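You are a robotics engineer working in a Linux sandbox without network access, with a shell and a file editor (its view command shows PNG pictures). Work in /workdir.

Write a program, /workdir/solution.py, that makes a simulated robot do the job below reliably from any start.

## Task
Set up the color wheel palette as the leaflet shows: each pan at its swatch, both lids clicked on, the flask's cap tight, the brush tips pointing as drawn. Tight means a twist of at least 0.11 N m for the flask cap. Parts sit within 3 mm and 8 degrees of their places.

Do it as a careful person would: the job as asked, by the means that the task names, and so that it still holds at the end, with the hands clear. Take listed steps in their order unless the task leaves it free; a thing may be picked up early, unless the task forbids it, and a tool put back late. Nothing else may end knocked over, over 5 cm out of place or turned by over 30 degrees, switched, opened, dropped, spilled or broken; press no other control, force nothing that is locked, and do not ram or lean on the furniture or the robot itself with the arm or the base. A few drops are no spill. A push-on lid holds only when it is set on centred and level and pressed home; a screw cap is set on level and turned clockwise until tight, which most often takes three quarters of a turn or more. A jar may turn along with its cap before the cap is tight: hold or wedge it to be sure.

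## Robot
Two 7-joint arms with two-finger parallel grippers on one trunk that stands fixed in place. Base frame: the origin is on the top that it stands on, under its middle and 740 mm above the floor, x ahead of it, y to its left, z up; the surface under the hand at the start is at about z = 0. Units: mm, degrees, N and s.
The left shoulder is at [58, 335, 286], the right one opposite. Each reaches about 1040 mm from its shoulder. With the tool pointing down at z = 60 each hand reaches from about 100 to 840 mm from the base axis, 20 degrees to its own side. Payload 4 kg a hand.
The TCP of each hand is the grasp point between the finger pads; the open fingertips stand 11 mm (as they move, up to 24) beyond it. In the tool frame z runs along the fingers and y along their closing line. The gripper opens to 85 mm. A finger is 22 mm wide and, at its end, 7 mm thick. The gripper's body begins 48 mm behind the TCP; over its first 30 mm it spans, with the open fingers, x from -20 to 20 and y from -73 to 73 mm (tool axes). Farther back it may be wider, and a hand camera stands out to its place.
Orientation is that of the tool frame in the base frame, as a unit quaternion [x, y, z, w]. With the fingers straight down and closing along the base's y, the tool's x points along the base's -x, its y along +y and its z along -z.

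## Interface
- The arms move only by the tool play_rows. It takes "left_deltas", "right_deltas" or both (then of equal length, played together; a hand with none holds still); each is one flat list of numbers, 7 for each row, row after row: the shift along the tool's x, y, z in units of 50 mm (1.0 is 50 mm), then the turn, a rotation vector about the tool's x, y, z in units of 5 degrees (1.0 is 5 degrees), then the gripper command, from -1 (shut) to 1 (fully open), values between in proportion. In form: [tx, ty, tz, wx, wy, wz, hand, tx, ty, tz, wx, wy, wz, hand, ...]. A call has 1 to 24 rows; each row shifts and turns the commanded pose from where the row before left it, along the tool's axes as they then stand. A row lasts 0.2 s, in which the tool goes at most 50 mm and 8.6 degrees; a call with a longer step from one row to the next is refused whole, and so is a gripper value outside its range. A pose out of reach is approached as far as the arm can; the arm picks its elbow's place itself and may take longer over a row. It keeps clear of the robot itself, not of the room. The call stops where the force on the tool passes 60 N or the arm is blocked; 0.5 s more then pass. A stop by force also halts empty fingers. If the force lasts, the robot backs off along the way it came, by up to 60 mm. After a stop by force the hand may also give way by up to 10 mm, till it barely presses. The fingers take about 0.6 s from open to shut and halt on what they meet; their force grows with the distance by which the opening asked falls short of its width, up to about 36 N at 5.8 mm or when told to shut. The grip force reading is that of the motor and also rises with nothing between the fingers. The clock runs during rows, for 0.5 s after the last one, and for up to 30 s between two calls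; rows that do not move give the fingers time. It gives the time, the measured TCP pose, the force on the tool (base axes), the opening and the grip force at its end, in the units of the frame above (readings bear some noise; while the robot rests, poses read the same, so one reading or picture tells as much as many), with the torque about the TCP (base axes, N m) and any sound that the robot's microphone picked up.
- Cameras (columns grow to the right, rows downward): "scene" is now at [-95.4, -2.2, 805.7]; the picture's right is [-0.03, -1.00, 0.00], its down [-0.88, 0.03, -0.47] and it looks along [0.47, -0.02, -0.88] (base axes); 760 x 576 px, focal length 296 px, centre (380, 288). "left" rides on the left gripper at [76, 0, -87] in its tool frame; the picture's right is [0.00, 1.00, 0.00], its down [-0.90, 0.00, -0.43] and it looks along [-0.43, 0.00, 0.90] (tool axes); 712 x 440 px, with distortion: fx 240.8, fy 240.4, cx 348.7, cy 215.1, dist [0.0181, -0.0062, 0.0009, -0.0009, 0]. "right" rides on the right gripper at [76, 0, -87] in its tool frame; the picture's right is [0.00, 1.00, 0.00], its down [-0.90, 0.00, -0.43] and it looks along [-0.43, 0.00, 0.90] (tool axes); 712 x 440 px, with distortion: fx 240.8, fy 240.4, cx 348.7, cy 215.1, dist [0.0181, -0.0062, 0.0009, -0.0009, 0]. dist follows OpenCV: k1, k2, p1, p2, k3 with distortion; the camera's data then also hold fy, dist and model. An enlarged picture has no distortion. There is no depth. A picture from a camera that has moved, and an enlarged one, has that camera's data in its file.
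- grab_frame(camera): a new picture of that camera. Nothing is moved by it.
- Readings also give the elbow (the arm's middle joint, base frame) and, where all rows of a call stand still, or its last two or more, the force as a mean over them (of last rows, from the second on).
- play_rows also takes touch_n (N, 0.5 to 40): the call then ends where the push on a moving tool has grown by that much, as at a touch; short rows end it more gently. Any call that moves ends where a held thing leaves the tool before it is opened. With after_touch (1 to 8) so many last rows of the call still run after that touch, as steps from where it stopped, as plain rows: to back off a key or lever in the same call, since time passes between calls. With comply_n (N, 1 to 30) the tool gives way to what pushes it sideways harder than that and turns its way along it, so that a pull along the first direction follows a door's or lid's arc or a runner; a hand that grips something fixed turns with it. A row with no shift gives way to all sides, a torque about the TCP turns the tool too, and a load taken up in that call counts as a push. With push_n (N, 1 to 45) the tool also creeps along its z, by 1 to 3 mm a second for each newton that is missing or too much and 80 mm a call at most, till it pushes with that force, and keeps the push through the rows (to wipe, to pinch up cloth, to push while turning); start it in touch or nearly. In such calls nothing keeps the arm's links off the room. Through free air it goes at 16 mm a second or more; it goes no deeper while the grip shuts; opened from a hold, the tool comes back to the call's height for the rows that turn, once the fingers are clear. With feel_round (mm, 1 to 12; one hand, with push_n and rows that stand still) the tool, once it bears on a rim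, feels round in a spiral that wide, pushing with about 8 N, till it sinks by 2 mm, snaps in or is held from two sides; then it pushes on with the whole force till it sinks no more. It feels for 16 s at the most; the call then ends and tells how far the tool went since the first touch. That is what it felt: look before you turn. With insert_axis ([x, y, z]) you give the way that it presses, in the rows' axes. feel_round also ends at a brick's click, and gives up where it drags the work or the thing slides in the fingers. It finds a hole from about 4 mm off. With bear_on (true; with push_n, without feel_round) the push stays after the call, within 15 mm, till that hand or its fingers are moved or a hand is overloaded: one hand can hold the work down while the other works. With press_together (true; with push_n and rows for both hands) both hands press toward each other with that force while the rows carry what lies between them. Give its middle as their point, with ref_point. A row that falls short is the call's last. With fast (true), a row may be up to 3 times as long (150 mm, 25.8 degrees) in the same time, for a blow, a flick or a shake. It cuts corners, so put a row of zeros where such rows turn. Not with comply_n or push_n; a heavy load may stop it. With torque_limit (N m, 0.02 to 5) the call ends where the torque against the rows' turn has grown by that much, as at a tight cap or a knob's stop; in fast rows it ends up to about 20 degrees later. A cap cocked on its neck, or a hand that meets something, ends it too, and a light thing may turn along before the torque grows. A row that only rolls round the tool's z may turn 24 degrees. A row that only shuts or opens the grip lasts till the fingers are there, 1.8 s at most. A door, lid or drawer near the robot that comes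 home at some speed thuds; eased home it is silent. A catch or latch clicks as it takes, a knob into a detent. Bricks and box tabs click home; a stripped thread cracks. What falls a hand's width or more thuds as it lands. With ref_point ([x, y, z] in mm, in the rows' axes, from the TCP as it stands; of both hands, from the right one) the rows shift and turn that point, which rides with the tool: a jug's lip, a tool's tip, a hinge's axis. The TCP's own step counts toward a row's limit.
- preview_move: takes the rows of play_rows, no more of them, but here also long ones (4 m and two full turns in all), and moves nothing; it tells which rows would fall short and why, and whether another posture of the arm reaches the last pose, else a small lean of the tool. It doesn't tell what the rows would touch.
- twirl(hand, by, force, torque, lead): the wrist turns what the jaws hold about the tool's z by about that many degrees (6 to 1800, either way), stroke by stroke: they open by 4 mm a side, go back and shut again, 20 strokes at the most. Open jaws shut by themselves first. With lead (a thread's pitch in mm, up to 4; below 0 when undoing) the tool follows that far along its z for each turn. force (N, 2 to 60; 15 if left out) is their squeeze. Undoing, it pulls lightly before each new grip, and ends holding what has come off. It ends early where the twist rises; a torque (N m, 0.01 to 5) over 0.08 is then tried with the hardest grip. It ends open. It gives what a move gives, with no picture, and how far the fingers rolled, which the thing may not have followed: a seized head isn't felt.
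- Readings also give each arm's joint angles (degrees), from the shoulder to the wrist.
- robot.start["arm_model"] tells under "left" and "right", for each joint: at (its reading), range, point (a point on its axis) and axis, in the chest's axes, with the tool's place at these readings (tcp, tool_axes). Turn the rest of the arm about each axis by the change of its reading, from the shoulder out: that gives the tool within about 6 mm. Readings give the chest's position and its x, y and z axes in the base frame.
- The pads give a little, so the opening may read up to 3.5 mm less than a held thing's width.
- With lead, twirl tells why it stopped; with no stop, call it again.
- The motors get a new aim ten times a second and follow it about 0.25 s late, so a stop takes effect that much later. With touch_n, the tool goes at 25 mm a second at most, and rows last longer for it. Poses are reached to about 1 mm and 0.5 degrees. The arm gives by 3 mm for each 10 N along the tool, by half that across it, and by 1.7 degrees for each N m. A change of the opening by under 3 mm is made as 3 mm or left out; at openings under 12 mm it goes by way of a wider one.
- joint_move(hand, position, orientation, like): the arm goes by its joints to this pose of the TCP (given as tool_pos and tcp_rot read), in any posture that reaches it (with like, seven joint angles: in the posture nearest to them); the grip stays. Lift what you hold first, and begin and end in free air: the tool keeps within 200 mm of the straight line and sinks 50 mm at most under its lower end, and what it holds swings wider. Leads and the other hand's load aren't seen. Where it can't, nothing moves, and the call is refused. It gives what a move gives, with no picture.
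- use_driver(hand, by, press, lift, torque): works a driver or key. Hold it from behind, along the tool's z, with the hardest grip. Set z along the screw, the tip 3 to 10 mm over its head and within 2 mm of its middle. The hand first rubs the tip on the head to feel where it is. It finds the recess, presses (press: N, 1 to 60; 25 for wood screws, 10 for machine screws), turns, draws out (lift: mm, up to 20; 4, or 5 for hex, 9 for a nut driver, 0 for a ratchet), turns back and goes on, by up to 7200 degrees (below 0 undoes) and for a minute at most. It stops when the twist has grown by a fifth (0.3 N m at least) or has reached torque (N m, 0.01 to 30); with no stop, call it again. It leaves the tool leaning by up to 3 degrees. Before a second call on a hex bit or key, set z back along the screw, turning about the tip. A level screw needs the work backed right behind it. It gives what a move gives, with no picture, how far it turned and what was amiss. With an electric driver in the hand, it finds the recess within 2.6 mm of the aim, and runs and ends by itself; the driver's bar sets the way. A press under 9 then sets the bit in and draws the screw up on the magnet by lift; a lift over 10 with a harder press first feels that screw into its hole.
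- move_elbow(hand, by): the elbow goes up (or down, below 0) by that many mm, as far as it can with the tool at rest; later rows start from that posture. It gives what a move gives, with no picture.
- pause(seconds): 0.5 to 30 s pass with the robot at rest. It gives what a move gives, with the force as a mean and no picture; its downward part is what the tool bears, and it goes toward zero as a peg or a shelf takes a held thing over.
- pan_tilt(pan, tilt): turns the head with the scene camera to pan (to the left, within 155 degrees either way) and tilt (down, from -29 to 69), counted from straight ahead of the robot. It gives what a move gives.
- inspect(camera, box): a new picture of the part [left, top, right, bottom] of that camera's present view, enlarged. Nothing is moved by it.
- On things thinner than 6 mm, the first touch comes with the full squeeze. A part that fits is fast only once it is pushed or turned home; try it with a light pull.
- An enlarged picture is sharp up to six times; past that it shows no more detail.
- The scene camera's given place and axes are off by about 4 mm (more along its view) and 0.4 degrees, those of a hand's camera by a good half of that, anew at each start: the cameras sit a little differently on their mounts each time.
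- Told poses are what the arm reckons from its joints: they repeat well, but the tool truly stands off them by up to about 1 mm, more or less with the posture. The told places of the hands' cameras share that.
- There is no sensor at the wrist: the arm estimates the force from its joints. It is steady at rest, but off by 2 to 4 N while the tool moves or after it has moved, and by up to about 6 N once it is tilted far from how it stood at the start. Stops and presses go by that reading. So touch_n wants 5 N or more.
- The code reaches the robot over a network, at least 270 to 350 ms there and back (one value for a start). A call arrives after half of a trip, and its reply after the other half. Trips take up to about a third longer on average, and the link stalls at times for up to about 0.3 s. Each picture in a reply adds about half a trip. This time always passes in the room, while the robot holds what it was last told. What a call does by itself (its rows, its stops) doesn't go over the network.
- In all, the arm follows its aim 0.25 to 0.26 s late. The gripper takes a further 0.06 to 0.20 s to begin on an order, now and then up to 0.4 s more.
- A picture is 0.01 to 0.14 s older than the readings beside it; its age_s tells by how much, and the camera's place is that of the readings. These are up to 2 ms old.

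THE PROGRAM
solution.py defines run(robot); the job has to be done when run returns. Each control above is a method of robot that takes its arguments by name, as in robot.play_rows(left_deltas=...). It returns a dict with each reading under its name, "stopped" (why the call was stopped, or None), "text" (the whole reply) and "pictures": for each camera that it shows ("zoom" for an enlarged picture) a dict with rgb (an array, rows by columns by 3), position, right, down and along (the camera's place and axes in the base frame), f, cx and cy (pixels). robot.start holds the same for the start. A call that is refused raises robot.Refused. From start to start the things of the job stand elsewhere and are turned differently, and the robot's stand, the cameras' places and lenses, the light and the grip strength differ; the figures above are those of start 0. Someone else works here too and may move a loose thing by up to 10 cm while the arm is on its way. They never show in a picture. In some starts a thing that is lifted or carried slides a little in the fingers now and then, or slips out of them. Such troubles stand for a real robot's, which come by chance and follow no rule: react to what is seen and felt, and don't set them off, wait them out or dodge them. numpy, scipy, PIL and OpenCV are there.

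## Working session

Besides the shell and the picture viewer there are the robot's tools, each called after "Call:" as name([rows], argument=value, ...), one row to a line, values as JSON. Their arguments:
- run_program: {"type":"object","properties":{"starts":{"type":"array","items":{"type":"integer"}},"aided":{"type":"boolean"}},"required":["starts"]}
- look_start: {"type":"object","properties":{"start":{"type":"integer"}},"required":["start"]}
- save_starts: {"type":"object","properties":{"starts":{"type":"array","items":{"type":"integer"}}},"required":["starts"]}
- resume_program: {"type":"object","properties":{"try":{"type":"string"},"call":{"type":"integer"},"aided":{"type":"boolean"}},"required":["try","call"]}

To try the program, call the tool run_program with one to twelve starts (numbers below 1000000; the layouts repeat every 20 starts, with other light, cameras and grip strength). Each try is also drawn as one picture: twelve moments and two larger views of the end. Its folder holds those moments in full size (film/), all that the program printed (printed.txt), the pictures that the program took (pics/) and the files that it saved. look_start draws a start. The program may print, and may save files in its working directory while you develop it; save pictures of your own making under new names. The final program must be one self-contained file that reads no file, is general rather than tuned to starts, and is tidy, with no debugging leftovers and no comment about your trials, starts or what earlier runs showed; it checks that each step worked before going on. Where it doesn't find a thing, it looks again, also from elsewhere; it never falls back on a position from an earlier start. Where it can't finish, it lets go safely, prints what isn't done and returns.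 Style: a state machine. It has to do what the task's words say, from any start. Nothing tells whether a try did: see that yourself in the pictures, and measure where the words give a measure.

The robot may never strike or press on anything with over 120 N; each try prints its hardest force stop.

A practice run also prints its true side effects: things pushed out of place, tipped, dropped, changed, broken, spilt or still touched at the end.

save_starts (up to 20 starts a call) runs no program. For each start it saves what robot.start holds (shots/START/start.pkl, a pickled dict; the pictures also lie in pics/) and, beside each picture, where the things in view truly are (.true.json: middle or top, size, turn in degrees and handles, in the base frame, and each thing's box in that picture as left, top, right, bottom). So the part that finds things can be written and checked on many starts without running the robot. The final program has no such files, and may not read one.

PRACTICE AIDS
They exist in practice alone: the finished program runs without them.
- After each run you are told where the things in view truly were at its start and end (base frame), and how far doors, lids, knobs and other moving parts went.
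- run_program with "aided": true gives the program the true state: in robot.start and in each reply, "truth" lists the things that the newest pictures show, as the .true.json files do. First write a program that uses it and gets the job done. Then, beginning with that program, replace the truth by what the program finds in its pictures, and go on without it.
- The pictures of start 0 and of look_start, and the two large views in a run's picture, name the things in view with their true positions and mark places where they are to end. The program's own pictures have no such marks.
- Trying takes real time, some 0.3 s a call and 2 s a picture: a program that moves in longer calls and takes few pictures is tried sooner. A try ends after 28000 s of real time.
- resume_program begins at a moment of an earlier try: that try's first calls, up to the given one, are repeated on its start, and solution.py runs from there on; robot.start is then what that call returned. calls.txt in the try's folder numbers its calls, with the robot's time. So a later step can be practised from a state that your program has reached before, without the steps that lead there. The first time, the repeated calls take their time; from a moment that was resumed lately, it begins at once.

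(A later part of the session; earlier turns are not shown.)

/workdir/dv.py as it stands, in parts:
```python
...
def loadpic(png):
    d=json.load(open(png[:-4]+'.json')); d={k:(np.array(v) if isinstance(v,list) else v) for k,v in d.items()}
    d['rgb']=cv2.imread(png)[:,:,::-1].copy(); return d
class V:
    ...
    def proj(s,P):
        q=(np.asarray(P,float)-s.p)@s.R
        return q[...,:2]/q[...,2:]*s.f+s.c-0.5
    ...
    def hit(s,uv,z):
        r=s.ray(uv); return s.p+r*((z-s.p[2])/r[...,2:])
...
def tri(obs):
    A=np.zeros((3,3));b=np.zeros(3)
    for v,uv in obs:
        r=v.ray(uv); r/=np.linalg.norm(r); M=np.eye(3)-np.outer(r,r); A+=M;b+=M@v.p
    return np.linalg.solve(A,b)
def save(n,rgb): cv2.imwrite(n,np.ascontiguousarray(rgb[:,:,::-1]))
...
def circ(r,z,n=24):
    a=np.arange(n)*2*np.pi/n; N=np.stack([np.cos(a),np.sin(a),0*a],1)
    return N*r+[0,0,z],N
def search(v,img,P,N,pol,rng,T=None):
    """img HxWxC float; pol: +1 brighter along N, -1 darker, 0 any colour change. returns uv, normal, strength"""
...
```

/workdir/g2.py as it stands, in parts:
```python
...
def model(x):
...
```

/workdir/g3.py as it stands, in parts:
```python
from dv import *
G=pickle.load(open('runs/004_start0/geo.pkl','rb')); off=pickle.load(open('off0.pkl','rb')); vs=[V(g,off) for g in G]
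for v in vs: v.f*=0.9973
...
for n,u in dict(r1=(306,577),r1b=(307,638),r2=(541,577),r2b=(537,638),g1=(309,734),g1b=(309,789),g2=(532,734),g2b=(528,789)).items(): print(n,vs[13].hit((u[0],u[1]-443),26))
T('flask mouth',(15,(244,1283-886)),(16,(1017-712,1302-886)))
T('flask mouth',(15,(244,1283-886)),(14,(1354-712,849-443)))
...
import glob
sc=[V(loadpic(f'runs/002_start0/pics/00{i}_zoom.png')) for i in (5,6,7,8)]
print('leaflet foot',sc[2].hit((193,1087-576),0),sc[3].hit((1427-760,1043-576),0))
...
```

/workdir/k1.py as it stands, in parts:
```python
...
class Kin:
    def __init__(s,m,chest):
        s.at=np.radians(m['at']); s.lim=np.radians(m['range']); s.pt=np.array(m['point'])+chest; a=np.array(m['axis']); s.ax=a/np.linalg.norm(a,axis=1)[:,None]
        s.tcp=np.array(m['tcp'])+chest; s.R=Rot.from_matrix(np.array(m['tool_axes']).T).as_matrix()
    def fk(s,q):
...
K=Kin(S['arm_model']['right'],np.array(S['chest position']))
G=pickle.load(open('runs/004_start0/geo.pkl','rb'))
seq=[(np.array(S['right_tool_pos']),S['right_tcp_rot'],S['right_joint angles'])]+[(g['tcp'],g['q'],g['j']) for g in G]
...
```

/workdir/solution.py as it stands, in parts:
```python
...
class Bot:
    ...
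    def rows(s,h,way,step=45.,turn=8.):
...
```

View /workdir/v/a.png

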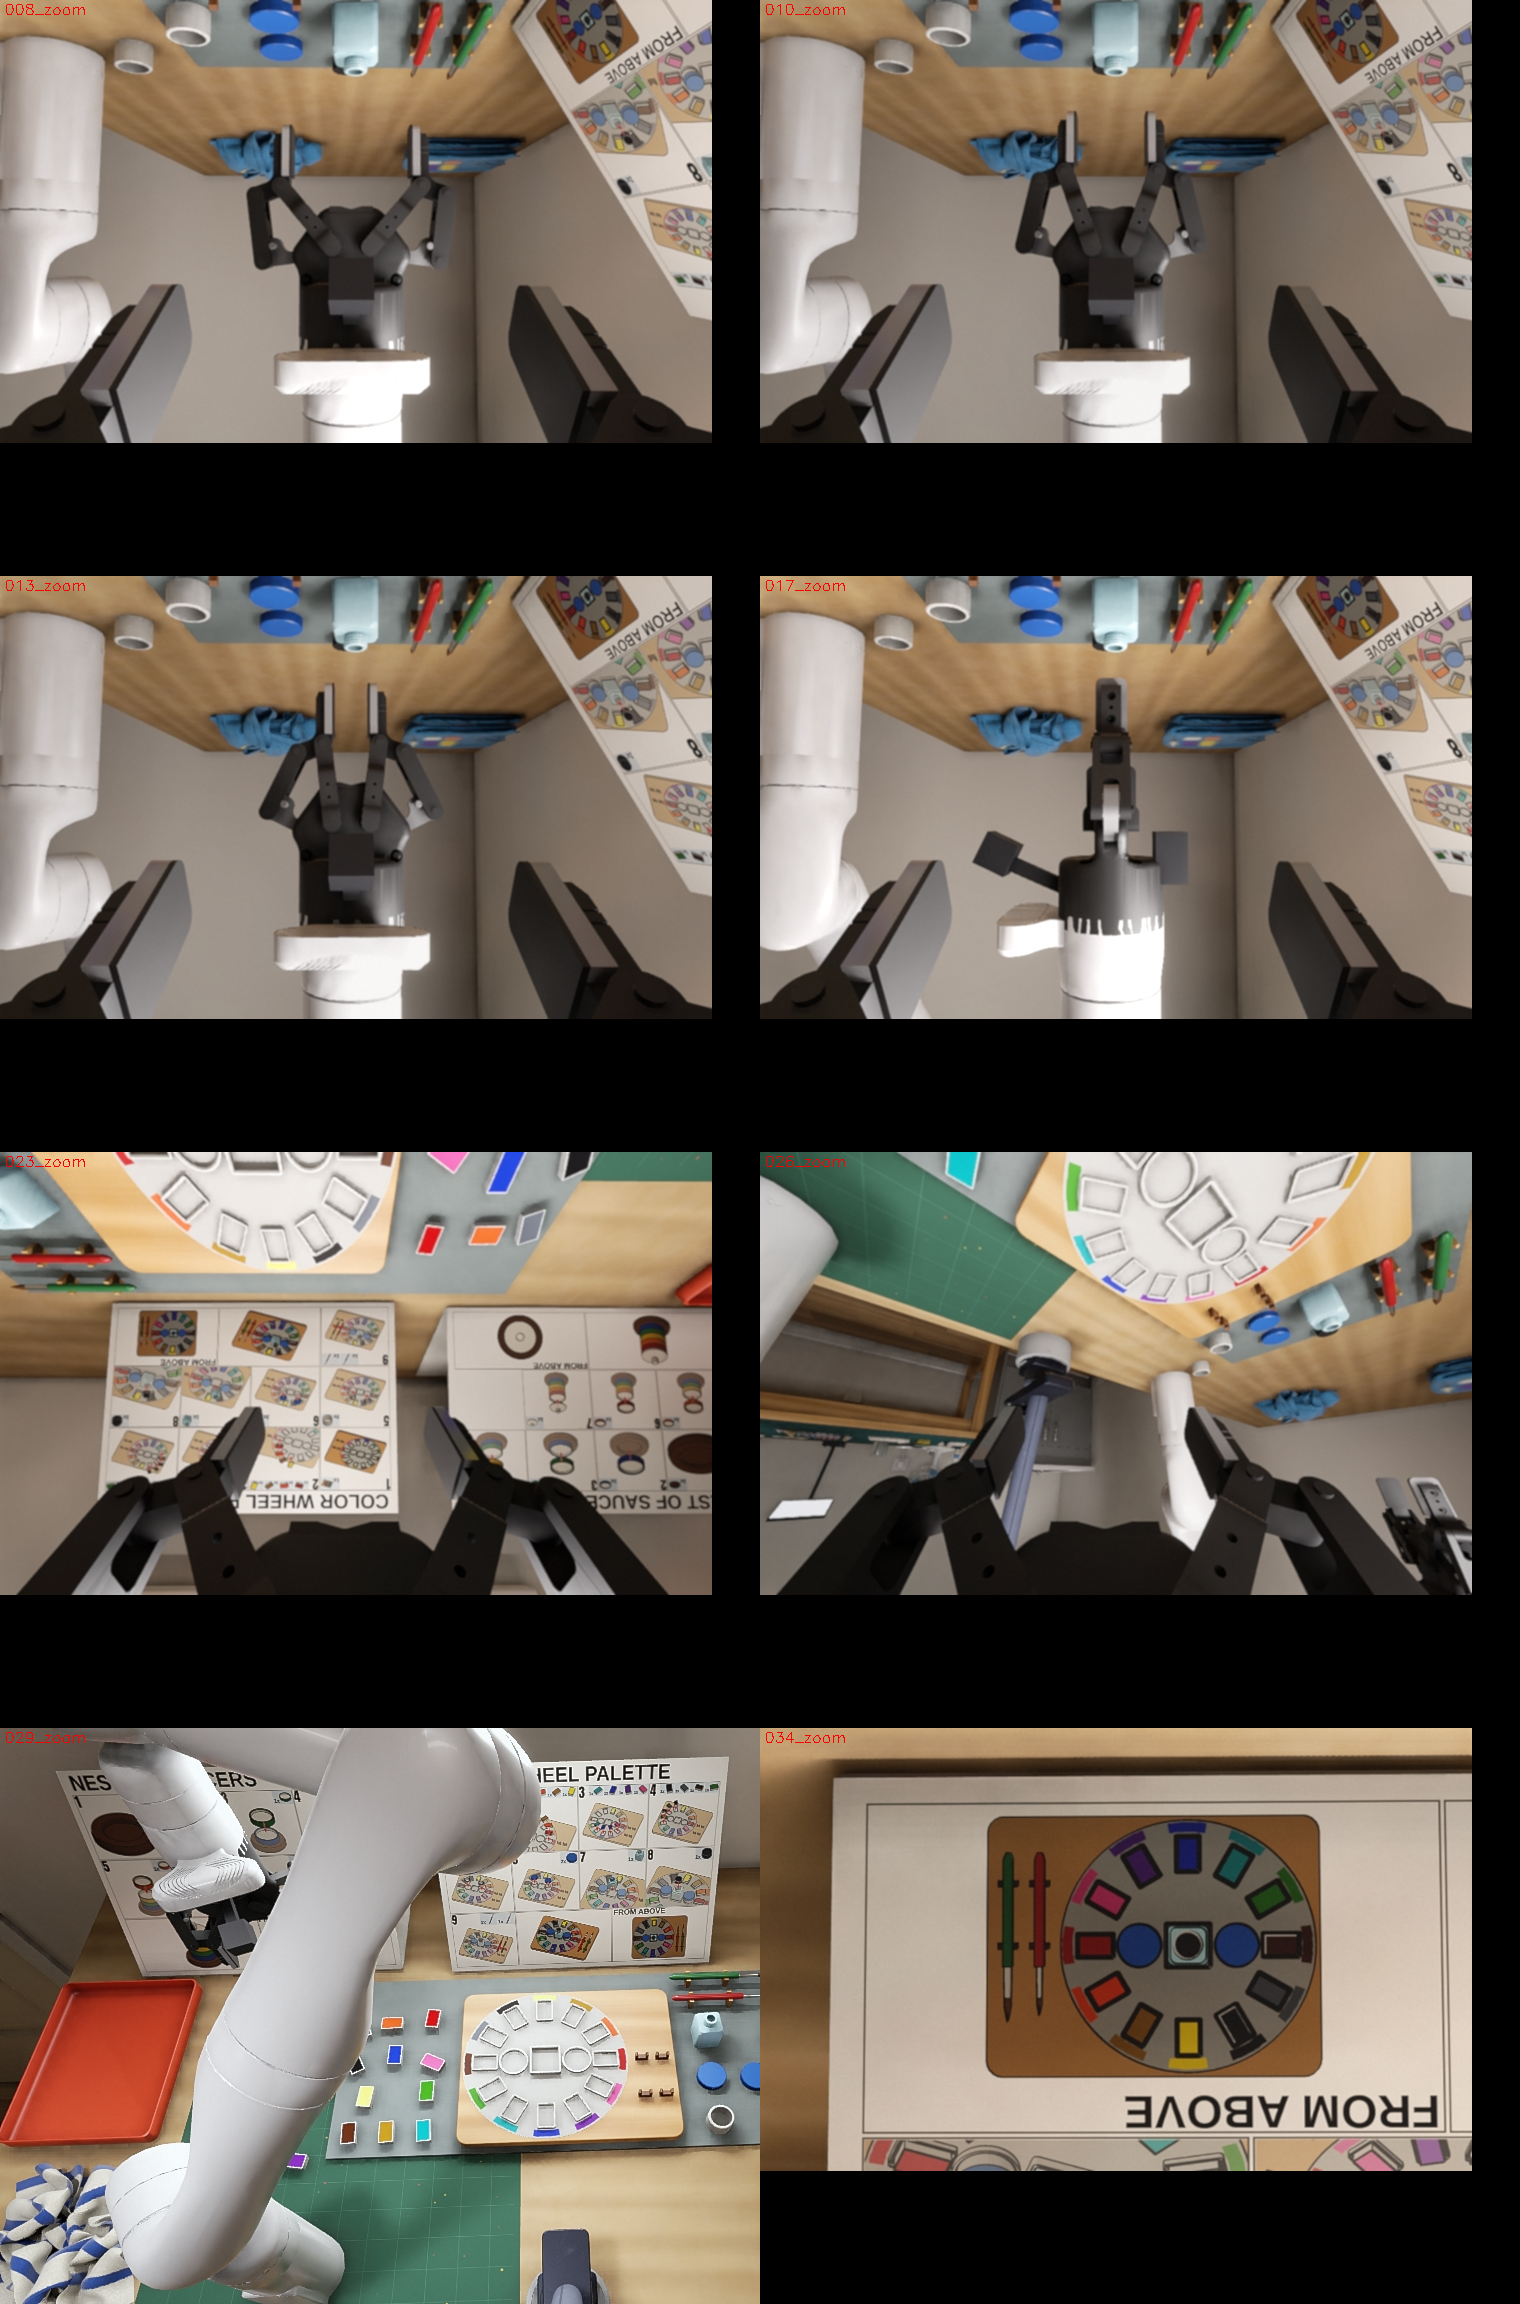

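View /workdir/v/c.png

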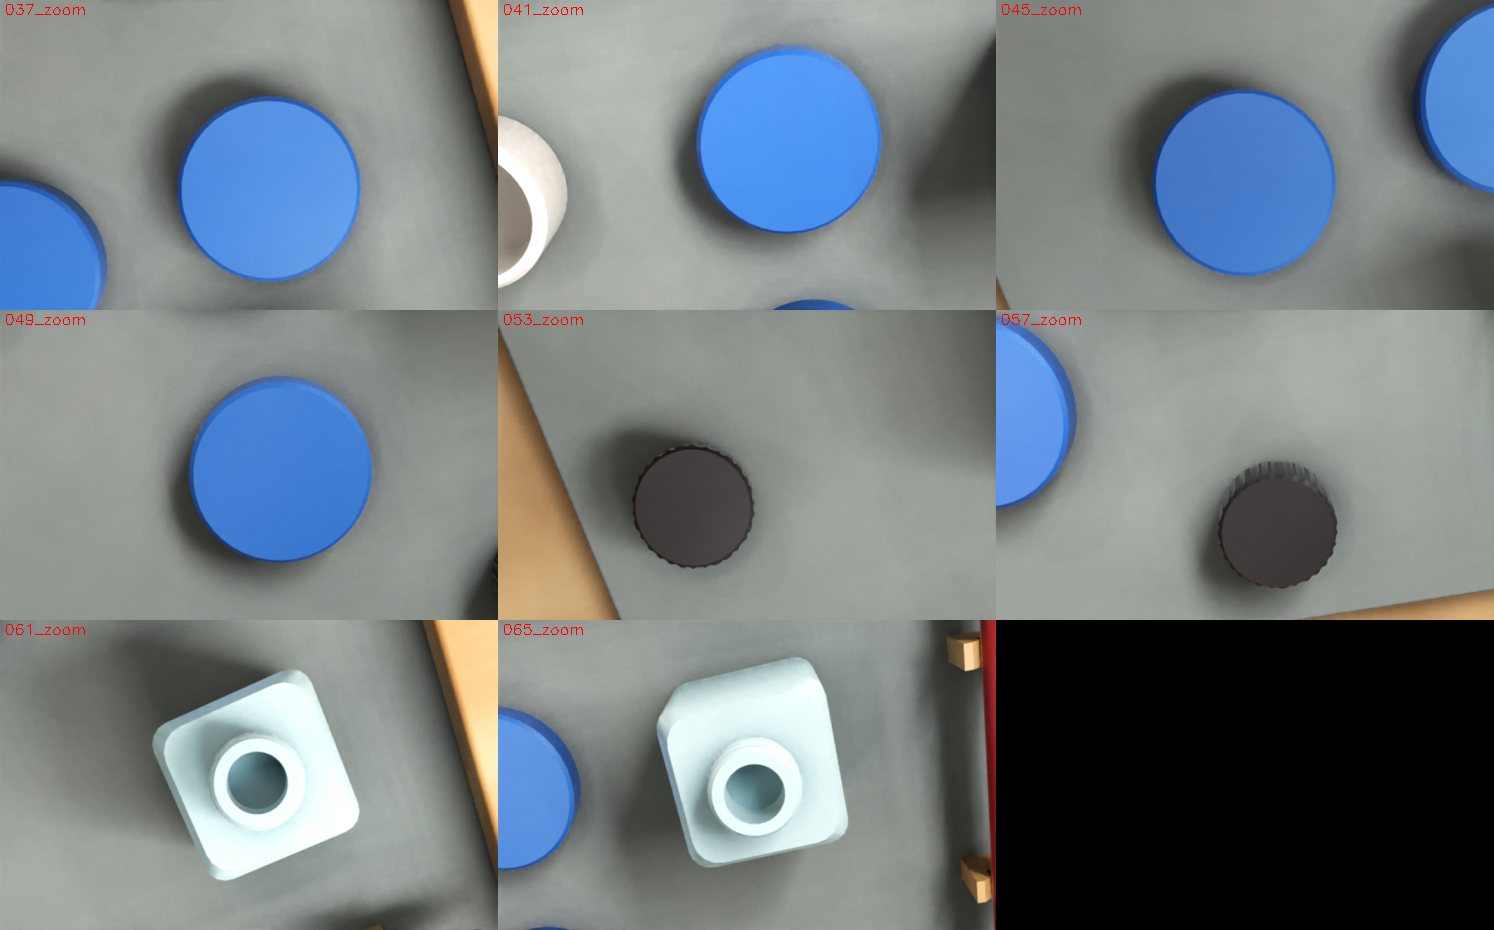

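```bash
cd /workdir; cat > g4.py <<'EOF'
from dv import *
G=pickle.load(open('runs/008_start0/geo.pkl','rb')); off=pickle.load(open('off0.pkl','rb')); vs=[V(g,off) for g in G]
G4=pickle.load(open('runs/004_start0/geo.pkl','rb')); v4=[V(g,off) for g in G4]
for v in vs+v4: v.f*=0.9973
def fitc(name,views,x0,pol,chan=None,side=0,fixz=None,rngs=(25,12,6,3,2)):
    x=np.array(x0,float)
    for rng in rngs:
        obs=[]
        for v in views:
            P,N=circ(x[3],x[2],48); P=P+[x[0],x[1],0]
            img=v.rgb.astype(np.float32)
            if chan: img=chan(img)[...,None].astype(np.float32)
            uv,n,s=search(v,img,P,N,pol,rng); ok=s>2
            d=(v.p-P); f=(d[:,:2]*N[:,:2]).sum(1)/d[:,2]
            if side: ok&=side*f>0.0
            obs.append((ok,uv[ok],n[ok]))
        def res(x):
            P=circ(x[3],x[2],48)[0]+[x[0],x[1],0]
            return np.concatenate([((v.proj(P[ok])-uv)*n).sum(1) for v,(ok,uv,n) in zip(views,obs)]+([[(x[2]-fixz)*100]] if fixz else []))
        r=least_squares(res,x,loss='soft_l1',f_scale=1); x=r.x
    print(name,x,np.median(abs(r.fun)))
blue=lambda i:200*(i[...,2]-i[...,0])/(i.sum(2)+30)
print(vs[8].hit((269/.7,188/.7),15),vs[10].hit(((1244-996)/.7,182/.7),15),vs[12].hit((194/.7+0,(507-310)/.7),20))
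print(vs[12].hit(((693-498)/.7,(507-310)/.7),20),vs[13].hit(((1278-996)/.7,(532-310)/.7),20))
a=vs[8].hit((269/.7,188/.7),15)
fitc('lid far top',[vs[8],vs[9],v4[15],v4[16]],[a[0],a[1],15,20.5],-1,blue,-1)
fitc('lid near bottom',[vs[8],vs[9],v4[15],v4[16]],[a[0],a[1],6,20.5],-1,blue,1)
fitc('lid top face',[v4[15],v4[16],vs[8],vs[9]],[a[0],a[1],16,19.6],-1,None,1,rngs=(5,3,2,2))
a=vs[10].hit(((1244-996)/.7,182/.7),15)
fitc('lid2 far top',[vs[10],vs[11],v4[15],v4[16]],[a[0],a[1],15,20.5],-1,blue,-1)
a=vs[12].hit(((693-498)/.7,(507-310)/.7),20)
fitc('cap top',[vs[12],vs[13],v4[16]],[a[0],a[1],20,12.5],0,rngs=(14,8,4,2,2))
fitc('flask mouth',[vs[14],vs[15],v4[14],v4[15],v4[16]],[383,-220,59,6],1,rngs=(10,6,3,2))
fitc('flask neck',[vs[14],vs[15],v4[14],v4[15],v4[16]],[383,-220,59,8.3],-1,rngs=(4,3,2))
fitc('cup inner',[v4[17]],[240,-220,30,15],1,fixz=30,rngs=(10,6,3,2))
fitc('cup outer',[v4[17]],[240,-220,30,17.3],-1,fixz=30,rngs=(5,3,2))
# flask side elevation
v=v4[15]; Y,Z=np.meshgrid(np.arange(353,413,.1),np.arange(66,0,-.1)); out=[]
for y in (-220,-239):
    uv=v.proj(np.stack([Y,np.full_like(Y,y),Z],-1)).astype(np.float32); im=cv2.remap(v.rgb,uv[...,0],uv[...,1],cv2.INTER_CUBIC)
    for z in range(6,66,10): cv2.line(im,(0,int((66-z)*10)),(60,int((66-z)*10)),(255,0,0)); cv2.putText(im,str(z-6),(0,int((66-z)*10)),0,.5,(255,0,0))
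    out.append(im)
save('v/a.png',np.hstack(out))
sc=[V(loadpic(f'runs/002_start0/pics/00{i}_zoom.png')) for i in (5,6,7,8)]; L=V(G[4]); S=V(G[6])
print('leaflet top left',tri([(sc[0],(60,82)),(L,(398,1513-1152))]),'foot',L.hit((395,1301-1152),0),L.hit((112,1303-1152),0))
print('other foot',L.hit((448,1306-1152),0),L.hit((680,1306-1152),0))
M=V(G[5]); print('mast',M.hit((1045-760,1332-1152),0),tri([(S,(566,2229-1728)),(M,(1046-760,1362-1152))]))
EOF
python3 g4.py
```

```text
[ 313.69 -218.82   15.  ] [ 310.93 -282.99   15.  ] [ 374.28 -320.27   20.  ]
[ 374.35 -320.06   20.  ] [ 374.69 -319.69   20.  ]
lid far top [ 314.35 -219.06   15.27   21.18] 0.6602556155426573
lid near bottom [ 313.74 -219.73    6.11   20.87] 0.48775092810266446
lid top face [ 314.12 -218.64   15.43   19.86] 0.5840156974987482
lid2 far top [ 311.3  -283.19   15.21   21.19] 0.6386648832172768
cap top [ 374.8  -319.97   18.99   13.57] 0.778532433639122
flask mouth [ 384.27 -218.98   58.77    6.39] 0.7758710757085079
flask neck [ 384.13 -219.1    58.86    8.99] 0.7130777885106259
cup inner [ 240.55 -219.72   30.     14.81] 0.14399509696553586
cup outer [ 240.66 -219.63   30.     17.05] 0.10724434431631774
leaflet top left [670.87 175.62 265.48] foot [530.9  175.31   0.  ] [ 534.16 -252.5     0.  ]
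other foot [540.63 258.43   0.  ] [541.09 615.86   0.  ]
mast [40.11 22.33  0.  ] [73.85 14.79 73.26]
```

View /workdir/v/a.png

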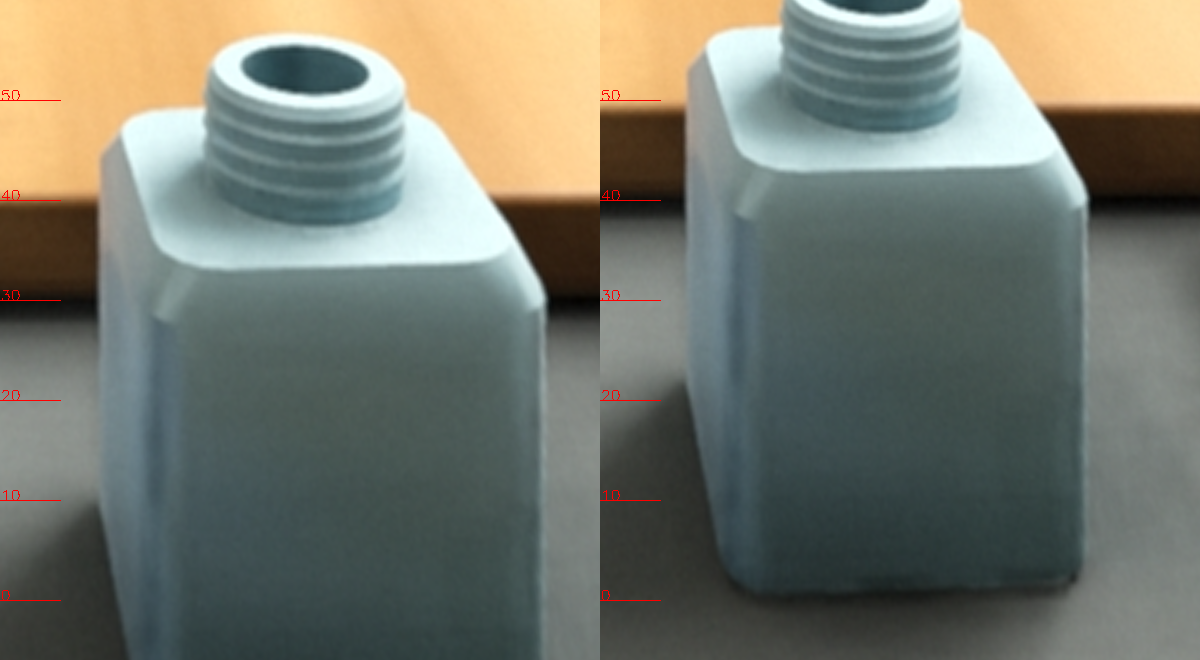

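```bash
cd /workdir; mkdir -p src; cat > src/00_head.py <<'EOF'
"""Sets up the color wheel palette as its leaflet shows.

Lengths are in mm, angles in degrees, forces in N. A pose is a 4 x 4 matrix.
A part's frame has its origin in the middle of its foot, z up, x along its length.
"""
import itertools
from dataclasses import dataclass, field

import cv2
import numpy as np
from scipy import ndimage
from scipy.optimize import linear_sum_assignment
from scipy.spatial.transform import Rotation

UP = np.array([0.0, 0.0, 1.0])


# ------------------------------------------------------------------ poses

def pose(position=(0, 0, 0), rotation=np.eye(3)):
    matrix = np.eye(4)
    matrix[:3, :3] = rotation
    matrix[:3, 3] = position
    return matrix


def turn(vector):
    return Rotation.from_rotvec(vector, degrees=True).as_matrix()


def turn_of(rotation):
    return Rotation.from_matrix(rotation).as_rotvec(degrees=True)


def yawed(angle):
    return turn([0, 0, angle])


def shifted(frame, shift):
    moved = frame.copy()
    moved[..., :3, 3] += shift
    return moved


def apply(frame, points):
    return np.asarray(points, float) @ np.swapaxes(frame[..., :3, :3], -1, -2) + (
        frame[..., None, :3, 3] if frame.ndim > 2 else frame[:3, 3])


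def unit(vectors):
    return vectors / np.maximum(np.linalg.norm(vectors, axis=-1, keepdims=True), 1e-9)


def yaw_of(frame):
    return np.degrees(np.arctan2(frame[1, 0] - frame[0, 1], frame[0, 0] + frame[1, 1]))


def tilt_of(frame):
    return np.degrees(np.arccos(np.clip(frame[2, 2], -1, 1)))


def wrapped(angle, period=360.0):
    return (angle + period / 2) % period - period / 2


def tool_down(yaw, lean=0.0):
    """Fingers down; at yaw 0 the camera is on the robot's side, and a lean raises it."""
    return yawed(yaw) @ turn([0, 180 + lean, 0])


def between(start, end, shares, spin=None):
    """Poses on the straight way from start to end; spin is the turn about the vertical."""
    shares = np.asarray(shares, float)[:, None]
    if spin is None:
        spin = yaw_of(end @ np.linalg.inv(start))
    rest = turn_of(start[:3, :3].T @ yawed(-spin) @ end[:3, :3])
    frames = np.tile(np.eye(4), (len(shares), 1, 1))
    frames[:, :3, :3] = turn(shares * UP * spin) @ start[:3, :3] @ turn(shares * rest)
    frames[:, :3, 3] = start[:3, 3] + shares * (end[:3, 3] - start[:3, 3])
    return frames
EOF
cat > src/20_chain.py <<'EOF'


# ------------------------------------------------------------------ kinematics

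class Chain:
    """An arm's seven joints; its methods work on many postures at once."""

    def __init__(self, model, chest):
        self.limits = np.array(model["range"], float)
        self.points = apply(chest, model["point"])
        self.axes = unit(np.array(model["axis"]) @ chest[:3, :3].T)
        tool_axes = Rotation.from_matrix(np.transpose(model["tool_axes"])).as_matrix()
        self.tool = chest @ pose(model["tcp"], tool_axes)
        tools, points, axes = self.forward(-np.array([model["at"]]))
        self.tool, self.points, self.axes = tools[0], points[0], axes[0]
        self.shoulder = self.points[1]

    def forward(self, postures):
        """The tool's pose, and a point and the direction of each joint's axis."""
        count = len(postures)
        rotation, origin = np.tile(np.eye(3), (count, 1, 1)), np.zeros((count, 3))
        points, axes = np.empty((count, 7, 3)), np.empty((count, 7, 3))
        for joint, angle in enumerate(np.radians(postures).T[:, :, None, None]):
            cross = np.cross(np.eye(3), self.axes[joint])
            points[:, joint] = rotation @ self.points[joint] + origin
            axes[:, joint] = rotation @ self.axes[joint]
            rotation = rotation @ (np.eye(3) + np.sin(angle) * cross
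                                   + (1 - np.cos(angle)) * cross @ cross)
            origin = points[:, joint] - rotation @ self.points[joint]
        frames = np.tile(np.eye(4), (count, 1, 1))
        frames[:, :3, :3], frames[:, :3, 3] = rotation, origin
        return frames @ self.tool, points, axes

    def follow(self, postures, goals, rounds=2):
        """The least joint motion toward the goals, as the arm makes it, and what is missed."""
        for _ in range(rounds):
            tools, points, axes = self.forward(postures)
            twist = goals[:, :3, :3] @ np.swapaxes(tools[:, :3, :3], 1, 2)
            error = np.hstack([(goals[:, :3, 3] - tools[:, :3, 3]) / 300,
                               (twist[:, [2, 0, 1], [1, 2, 0]] - twist[:, [1, 2, 0], [2, 0, 1]]) / 2])
            effect = np.concatenate([np.cross(axes, tools[:, None, :3, 3] - points) / 300, axes], 2)
            square = np.swapaxes(effect, 1, 2) @ effect + 1e-5 * np.eye(6)
            step = (effect @ np.linalg.solve(square, error[..., None]))[..., 0]
            postures = postures + np.clip(np.degrees(step), -25, 25)
        return postures, np.linalg.norm(error, axis=1) * 300

    def reach(self, goals, swivels):
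        """Elbow-up postures for the goals, with the upper arm rolled by the swivels."""
        wrists = apply(goals, [apply(np.linalg.inv(self.tool), self.points[5])])[:, 0]
        toward = wrists - self.shoulder
        postures = np.zeros((len(goals), 7))
        bearing = np.degrees(np.arctan2(toward[:, 1], toward[:, 0])) * np.sign(self.axes[0, 2])
        postures[:, 0], postures[:, 1] = bearing + 0.7 * swivels, 25
        postures[:, 2], postures[:, 3] = swivels, 110
        free = [0, 1, 3]
        for _ in range(8):
            _, points, axes = self.forward(postures)
            effect = np.cross(axes[:, free], points[:, [5]] - points[:, free])
            square = np.swapaxes(effect, 1, 2) @ effect + np.eye(3)
            step = (effect @ np.linalg.solve(square, (wrists - points[:, 5])[..., None]))[..., 0]
            postures[:, free] += np.clip(np.degrees(step), -25, 25)
        forearm = self.forward(postures)[0][:, :3, :3] @ self.tool[:3, :3].T
        rest = np.swapaxes(forearm, 1, 2) @ goals[:, :3, :3] @ self.tool[:3, :3].T
        angles = np.degrees(np.stack([np.arctan2(rest[:, 1, 2], rest[:, 0, 2]),
                                      np.arccos(np.clip(rest[:, 2, 2], -1, 1)),
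                                      np.arctan2(rest[:, 2, 1], -rest[:, 2, 0])], 1))
        postures[:, 4:] = angles * np.sign(self.axes[[4, 5, 6], [2, 1, 2]])
        postures, missed = self.follow(postures, goals)
        return wrapped(postures), missed

    def slack(self, postures):
        """Degrees left to the nearest joint limit or to a stretched-out wrist."""
        room = np.minimum(postures - self.limits[:, 0], self.limits[:, 1] - postures)
        room[:, 3] *= 3
        return np.minimum(room.min(1), 1.5 * np.abs(postures[:, 5]) - 8)
EOF
cat > t1.py <<'EOF'
exec(open('src/00_head.py').read()+open('src/20_chain.py').read())
import pickle,time
np.set_printoptions(precision=1,suppress=True,linewidth=170)
S=pickle.load(open('shots/0/start.pkl','rb'))
for h,tests in (('left',[((190,347,35),7,25),((190,347,35),7,15),((190,347,35),90,45),((125,241,30),-54,30),((341,-64,52),90,0),((341,-64,52),-90,0),((429,24,52),0,0),((429,24,52),180,0),((252,24,52),0,0),((252,24,52),0,25)]),('right',[((240,-220,35),32,15),((155,-306,35),17,35),((110,-252,35),58,35),((341,-22,60),-90,0),((341,-22,60),90,20),((341,-22,60),-90,35),((341,71,60),-90,35),((485,-234,45),-90,0),((310,-147,55),0,0)])):
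    C=Chain(S['arm_model'][h],pose(S['chest position'],np.transpose(S['chest axes'])))
    print(C.axes.round(2).tolist())
    for p,y,l in tests:
        sw=np.array([-80,-55,-30,0,40.]); g=np.tile(pose(p,tool_down(y,l)),(len(sw),1,1))
        q,m=C.reach(g,sw); print(h,p,y,l,'slack',C.slack(q),'miss',m,q[1])
t=time.time(); C.reach(np.tile(g,(100,1,1)),np.tile(sw,100)); print(time.time()-t)
EOF
python3 t1.py
```

```text
[[0.0, 0.0, -1.0], [-0.0, 1.0, 0.0], [-0.0, 0.0, 1.0], [-0.0, 1.0, 0.0], [0.0, -0.0, 1.0], [-0.0, 1.0, 0.0], [-0.0, 0.0, 1.0]]
left (190, 347, 35) 7 25 slack [16.  15.3 13.8 -4.9  8.1] miss [0. 0. 0. 0. 0.] [-45.2  51.5 -55.  139.9  49.9  47.3 119. ]
left (190, 347, 35) 7 15 slack [ -9.9 -10.6 -12.1 -14.7 -17.9] miss [0. 0. 0. 0. 0.] [-45.1  45.3 -55.  148.5  62.8  37.1 105.8]
left (190, 347, 35) 90 45 slack [20.1 19.3 17.7  1.6 12.1] miss [0. 0. 0. 0. 0.] [-99.1  68.2 -55.  138.6  37.9  39.4 100.9]
left (125, 241, 30) -54 30 slack [17.  16.2 14.7 -5.   9. ] miss [0. 0. 0. 0. 0.] [ 16.2  56.4 -55.  139.6  49.8  50.3 117.5]
left (341, -64, 52) 90 0 slack [38.3 59.3 60.  52.9 65.4] miss [0. 0. 0. 0. 0.] [ 23.2  56.  -55.   96.4  53.5  57.7  -7.7]
left (341, -64, 52) -90 0 slack [14.5  2.7  5.  30.6 63.3] miss [0. 0. 0. 0. 0.] [ 23.2  56.  -55.   96.4  53.5  57.7 172.3]
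left (429, 24, 52) 0 0 slack [38.6 59.8 59.2 34.5  1.5] miss [0. 0. 0. 0. 0.] [  8.1  55.7 -55.   97.4  53.6  57.2  96.7]
left (429, 24, 52) 180 0 slack [38.6 59.8 59.2 52.  64.6] miss [0. 0. 0. 0. 0.] [  8.1  55.6 -55.   97.4  53.6  57.2 -83.3]
left (252, 24, 52) 0 0 slack [47.  59.5 39.2 31.5 10.9] miss [0. 0. 0. 0. 0.] [ 20.9  46.4 -55.  120.5  57.   45.   67. ]
left (252, 24, 52) 0 25 slack [45.3 62.2 46.4 22.  -2.6] miss [0. 0. 0. 0. 0.] [ 10.2  57.1 -55.  105.3  28.9  54.8 104.2]
[[0.0, 0.0, 1.0], [-0.0, 1.0, 0.0], [0.0, -0.0, -1.0], [-0.0, 1.0, -0.0], [0.0, -0.0, -1.0], [-0.0, 1.0, -0.0], [0.0, -0.0, -1.0]]
right (240, -220, 35) 32 15 slack [33.  32.3 29.3 -4.6 25.1] miss [0. 0. 0. 0. 0.] [ -6.7  47.7 -55.  134.2  52.5  45.5 121.6]
right (155, -306, 35) 17 35 slack [22.3 21.6 20.1 -4.9 14.4] miss [0. 0. 0. 0. 0.] [-21.8  58.9 -55.  137.8  46.5  54.5 120.5]
right (110, -252, 35) 58 35 slack [19.4 18.7 17.2 -4.9 11.5] miss [0. 0. 0. 0. 0.] [ 20.   58.9 -55.  138.8  46.8  53.4 119.1]
right (341, -22, 60) -90 0 slack [43.1 66.  49.7 42.8 54.8] miss [0. 0. 0. 0. 0.] [ 12.8  49.4 -55.  109.8  53.2  51.   -5.8]
right (341, -22, 60) 90 20 slack [14.3  2.5  1.8 20.8 49.6] miss [0. 0. 0. 0. 0.] [ 25.4  58.6 -55.   93.3  51.9  78.5 172.5]
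right (341, -22, 60) -90 35 slack [41.8  6.9  0.4 13.1 18.7] miss [0. 0. 0. 0. 0.] [-12.7  53.2 -55.  131.3 116.8   9.9 -48.1]
right (341, 71, 60) -90 35 slack [49.7 13.2  4.  25.8 34. ] miss [0. 0. 0. 0. 0.] [  2.   55.2 -55.  122.2 108.8  14.1 -49.4]
right (485, -234, 45) -90 0 slack [41.3 64.7 50.4 42.6 56.1] miss [0. 0. 0. 0. 0.] [-21.1  53.2 -55.  106.6  55.9  52.3  28.4]
right (310, -147, 55) 0 0 slack [46.6 45.8 31.2 23.6  4.8] miss [0. 0. 0. 0. 0.] [ -2.5  41.8 -55.  129.7  58.9  39.6  83.8]
0.012358665466308594
```

```bash
cd /workdir; cat > lib1.py <<'EOF'
import time,pickle
class B:
    def __init__(s,robot,h):
        s.r=robot;s.h=h;s.last=robot.start;s.g=1.0
        s.C=Chain(robot.start['arm_model'][h],pose(robot.start['chest position'],np.transpose(robot.start['chest axes']))) if 'arm_model' in robot.start else None
        s.out=[]
    @property
    def T(s): return pose(s.last[s.h+'_tool_pos'],Rotation.from_quat(s.last[s.h+'_tcp_rot']).as_matrix())
    def log(s,tag):
        L=s.last;h=s.h
        extra=[l for l in L['text'].split('\n') if not l.startswith(('left_','right_','chest','head','clock')) and 'joints allow' not in l]
        print(tag,L[h+'_tool_pos'],'F',L[h+'_contact_force'],'M',L[h+'_moment'],'w',L[h+'_width'],L[h+'_grasp_force'],'t',L['clock'],extra,[k for k in L if 'sound' in k or 'hear' in k])
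    def jm(s,T,sw=-55):
        q,m=s.C.reach(T[None],np.array([sw]))
        s.last=s.r.joint_move(hand=s.h,position=T[:3,3].tolist(),orientation=Rotation.from_matrix(T[:3,:3]).as_quat().tolist(),like=q[0].tolist()); s.log('jm')
    def go(s,T,step=30,spin=None,tag='go',**k):
        A=s.T; n=int(max(1,np.linalg.norm(T[:3,3]-A[:3,3])/step,(abs(spin) if spin else np.linalg.norm(turn_of(A[:3,:3].T@T[:3,:3])))/7))+1
        F=between(A,T,np.linspace(0,1,n+1),spin); rows=[]
        for a,b in zip(F,F[1:]):
            d=np.linalg.inv(a)@b; rows.append(list(d[:3,3]/50)+list(turn_of(d[:3,:3])/5)+[s.g])
        for i in range(0,len(rows),24):
            s.last=s.r.play_rows(**{s.h+'_deltas':np.ravel(rows[i:i+24]).tolist()},**k); s.log(tag)
            if s.last['stopped']: break
    def up(s,d,**k): s.go(shifted(s.T,[0,0,d]),**k)
    def still(s,n=2,tag='still',**k):
        s.last=s.r.play_rows(**{s.h+'_deltas':[0,0,0,0,0,0,s.g]*n},**k); s.log(tag)
    def op(s,w): s.g=w/42.5-1; s.still(1,'grip')
    def snap(s,box=(250,190,450,314)):
        z=s.r.inspect(camera=s.h,box=list(box))['pictures']['zoom']; z['T']=s.T; z['w']=s.last[s.h+'_width']; s.out.append(z)
def tip(w): return float(np.interp(w,[0,20,32,44,60,85],[23.9,24,23.2,21.8,18.5,10.7]))
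def at(p,yaw,lean,w):
    R=tool_down(yaw,lean); return pose(np.array(p,float)-R[:,2]*tip(w),R)
EOF
cat > e6.py <<'EOF'
def run(robot):
    l=B(robot,'left'); l.go(pose([350,500,280],tool_down(30)))
    b=B(robot,'right')
    b.go(pose([380,-200,220],tool_down(0)))
    def pick(p,yaw,lean,w,o):
        T=at(p,yaw,lean,w); b.jm(pose([T[0,3],T[1,3],160],T[:3,:3])); b.op(o); b.go(shifted(T,[0,0,30])); b.go(T,step=4,touch_n=8); b.snap(); b.op(0); b.snap()
    def over(p,yaw,lean,w,lift,spin=None):
        T=at(p,yaw,lean,w); A=b.T
        b.go(pose([A[0,3],A[1,3],T[2,3]+lift],A[:3,:3]),step=15); b.go(shifted(T,[0,0,lift]),spin=spin)
        b.go(shifted(T,[0,0,lift])-0*T); b.snap(); b.go(shifted(T,[0,0,12])); b.go(shifted(T,[0,0,12])); return T
    print('CUP'); pick([240.4,-219.7,6+14],32,15,36,52)
    T=over([341,-21.8,22.6+14],-90,15,36,45); b.up(-16,step=2,touch_n=7); b.snap(); b.op(46); b.up(110); b.snap((250,80,450,204))
    print('LID'); pick([314,-219.2,6+1.5],-40,0,42,56)
    T=over([341,-21.8,46.6+1.5],-90,0,42,30); b.up(-22,step=1.5,touch_n=6); b.snap()
    for f in (10,16,24,32,40): b.still(4,'push%d'%f,push_n=f)
    b.snap(); b.op(52); b.up(90); b.snap((250,80,450,204))
    print('FLASK'); pick([383.8,-219.3,6+27],-87,0,38,54)
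    T=over([341,24.6,22.6+27],-90,0,38,40); b.up(-16,step=2,touch_n=7); b.snap(); b.op(48); b.up(90); b.snap((250,80,450,204))
    print('CAP'); pick([374.7,-319.9,6+2],-90,0,26,42)
    T=over([341,24.6,75.6+2],-90,0,26,25); b.up(-24,step=1.5,touch_n=5); b.snap()
    b.last=robot.twirl(hand='right',by=720,force=15,torque=0.2,lead=3); b.log('twirl'); b.snap()
    b.g=b.last['right_width']/42.5-1
    b.up(70); b.snap((250,80,450,204))
    print('BRUSH'); pick([485.4,-233.8,23-7],-90,0,10,22)
    T=over([310.5,-146.9,35-7],0,0,10,30); b.up(-22,step=2,touch_n=6); b.snap(); b.op(18); b.up(100); b.snap((150,40,550,287))
    b.go(pose([350,-450,250],tool_down(-30)))
    robot.inspect(camera='scene',box=[315,235,445,333])
    pickle.dump(b.out,open('geo.pkl','wb'))
EOF
cat src/00_head.py src/20_chain.py lib1.py e6.py > solution.py
```

```text
(no output)
```

Call:
run_program(starts=[0], aided=true)

```text
start 0: the program ran to its end; ended at 209 s after 101 calls; force stops 0; side effects: none; picture: runs/009_start0/film.png
truly, at the start (base frame, mm): lemon whole pan middle [296.0, 283.0, 12.0], turned 175.0 degrees; ochre whole pan middle [240.0, 247.0, 12.0], turned 3.0 degrees; orange whole pan middle [420.0, 257.0, 12.0], turned 91.0 degrees; scarlet whole pan middle [426.0, 195.0, 12.0], turned -6.0 degrees; rose whole pan middle [349.0, 190.0, 12.0], turned -116.0 degrees; violet whole pan middle [204.0, 371.0, 6.0], turned -98.0 degrees; ultramarine whole pan middle [364.0, 247.0, 12.0], turned 0.0 degrees; turquoise whole pan middle [240.0, 195.0, 12.0], turned 5.0 degrees; sap green whole pan middle [302.0, 195.0, 12.0], turned 0.0 degrees; umber whole pan middle [240.0, 299.0, 12.0], turned 4.0 degrees; gray whole pan middle [412.0, 301.0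, 12.0], turned -159.0 degrees; black whole pan middle [351.0, 305.0, 12.0], turned -153.0 degrees; dipper cup middle [240.0, -220.0, 18.0], turned -90.0 degrees; dipper cup middle [155.0, -306.0, 12.0], turned 20.0 degrees; square water flask middle [383.0, -220.0, 33.0], turned -87.0 degrees; red travel brush middle [445.0, -253.0, 23.0], turned -160.0 degrees
truly, at the end (base frame, mm): lemon whole pan middle [296.0, 283.0, 12.0], turned 175.0 degrees; ochre whole pan middle [240.0, 247.0, 12.0], turned 3.0 degrees; orange whole pan middle [420.0, 257.0, 12.0], turned 91.0 degrees; scarlet whole pan middle [426.0, 195.0, 12.0], turned -6.0 degrees; rose whole pan middle [349.0, 190.0, 12.0], turned -116.0 degrees; violet whole pan middle [204.0, 371.0, 6.0], turned -98.0 degrees; ultramarine whole pan middle [364.0, 247.0, 12.0], turned 0.0 degrees; turquoise whole pan middle [240.0, 195.0, 12.0], turned 5.0 degrees; sap green whole pan middle [302.0, 195.0, 12.0], turned 0.0 degrees; umber whole pan middle [240.0, 299.0, 12.0], turned 4.0 degrees; gray whole pan middle [412.0, 301.0, 12.0], turned -159.0 degrees; black whole pan middle [351.0, 305.0, 12.0], turned -153.0 degrees; dipper cup middle [340.0, -22.0, 35.0], turned 146.0 degrees; dipper cup middle [155.0, -306.0, 12.0], turned 20.0 degrees; square water flask middle [340.0, 23.0, 50.0], turned -92.0 degrees; red travel brush middle [445.0, -253.0, 23.0], turned -160.0 degrees
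.4, 32.5] F [-1.0, -3.7, -0.3] M [0.66, -0.16, 0.09] w 28.0 36.1 t 105.8 [] []
go [373.6, -320.5, 126.3] F [-1.9, -1.8, -1.2] M [0.28, -0.21, -0.01] w 28.0 35.9 t 108.5 [] []
go [340.5, 24.9, 126.0] F [-0.2, -2.2, 0.0] M [0.37, 0.06, -0.07] w 28.0 36.0 t 111.7 [] []
go [340.6, 24.9, 126.4] F [-0.6, -3.4, 0.2] M [0.52, -0.03, -0.08] w 28.0 36.0 t 112.9 [] []
go [341.2, 24.8, 113.2] F [-1.0, 0.0, -0.5] M [0.03, -0.11, 0.03] w 28.0 36.5 t 114.5 [] []
go [341.2, 24.2, 113.3] F [-1.7, -0.4, -0.2] M [0.05, -0.16, -0.01] w 28.0 35.5 t 115.8 [] []
go [341.0, 24.8, 99.4] F [-0.9, -1.0, -0.9] M [0.3, -0.09, 0.08] w 28.0 35.6 t 119.4 ["stopped in row 14 (right hand): the force on the tool changed by as much as was asked; the commanded pose now lies on the row's line, as far along as the tool got"] []
twirl [339.5, 24.5, 94.6] F [-2.4, -2.7, -1.1] M [0.46, -0.34, 0.03] w 42.0 0.0 t 169.5 ['fingers rolled: 720.0', 'strokes: 5'] []
go [339.6, 24.9, 165.1] F [-2.9, -3.0, -1.5] M [0.5, -0.32, -0.03] w 42.0 0.1 t 171.5 [] []
BRUSH
jm [485.3, -233.6, 160.0] F [-0.5, -0.6, -0.7] M [0.15, 0.02, -0.1] w 42.0 0.1 t 181.5 [] []
grip [485.2, -233.5, 159.9] F [-0.5, -0.7, -0.7] M [0.17, 0.03, -0.1] w 22.0 0.0 t 182.7 [] []
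go [485.1, -234.1, 69.6] F [-1.0, -1.5, -0.1] M [0.28, -0.13, 0.01] w 22.0 0.1 t 184.3 [] []
go [485.3, -233.7, 40.2] F [-1.0, -1.4, 1.0] M [0.37, -0.13, 0.07] w 22.0 0.1 t 186.8 [] []
grip [485.5, -233.8, 40.5] F [-1.0, -1.5, 1.1] M [0.37, -0.14, 0.06] w 9.6 35.8 t 188.9 [] []
go [485.4, -234.5, 82.1] F [-1.5, -1.4, -2.3] M [0.27, -0.22, -0.01] w 9.6 36.1 t 190.8 [] []
go [310.3, -146.9, 82.2] F [-2.2, -2.1, -0.1] M [0.38, -0.27, 0.01] w 9.6 36.0 t 194.2 [] []
go [310.8, -147.1, 82.1] F [-2.3, -2.0, -0.2] M [0.37, -0.27, 0.01] w 9.6 36.2 t 195.5 [] []
go [310.1, -147.2, 63.8] F [-1.9, -1.0, 0.3] M [0.26, -0.23, 0.03] w 9.6 35.7 t 197.1 [] []
go [310.7, -145.9, 64.1] F [-1.6, -0.6, -0.1] M [0.16, -0.12, 0.04] w 9.6 36.1 t 198.3 [] []
go [310.8, -146.4, 52.4] F [-1.7, -1.8, 1.0] M [0.25, -0.28, -0.01] w 9.6 36.2 t 200.9 ["stopped in row 9 (right hand): the force on the tool changed by as much as was asked; the commanded pose now lies on the row's line, as far along as the tool got"] []
grip [310.8, -146.4, 52.4] F [-1.6, -1.6, 0.6] M [0.25, -0.27, -0.03] w 18.4 0.1 t 202.7 [] []
go [310.9, -145.9, 152.2] F [-1.5, -1.1, -0.7] M [0.17, -0.19, -0.05] w 18.4 0.0 t 204.4 [] []
go [352.1, -449.5, 251.9] F [-0.5, 0.3, 1.4] M [0.16, 0.01, -0.07] w 18.4 0.0 t 208.1 [] []
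```

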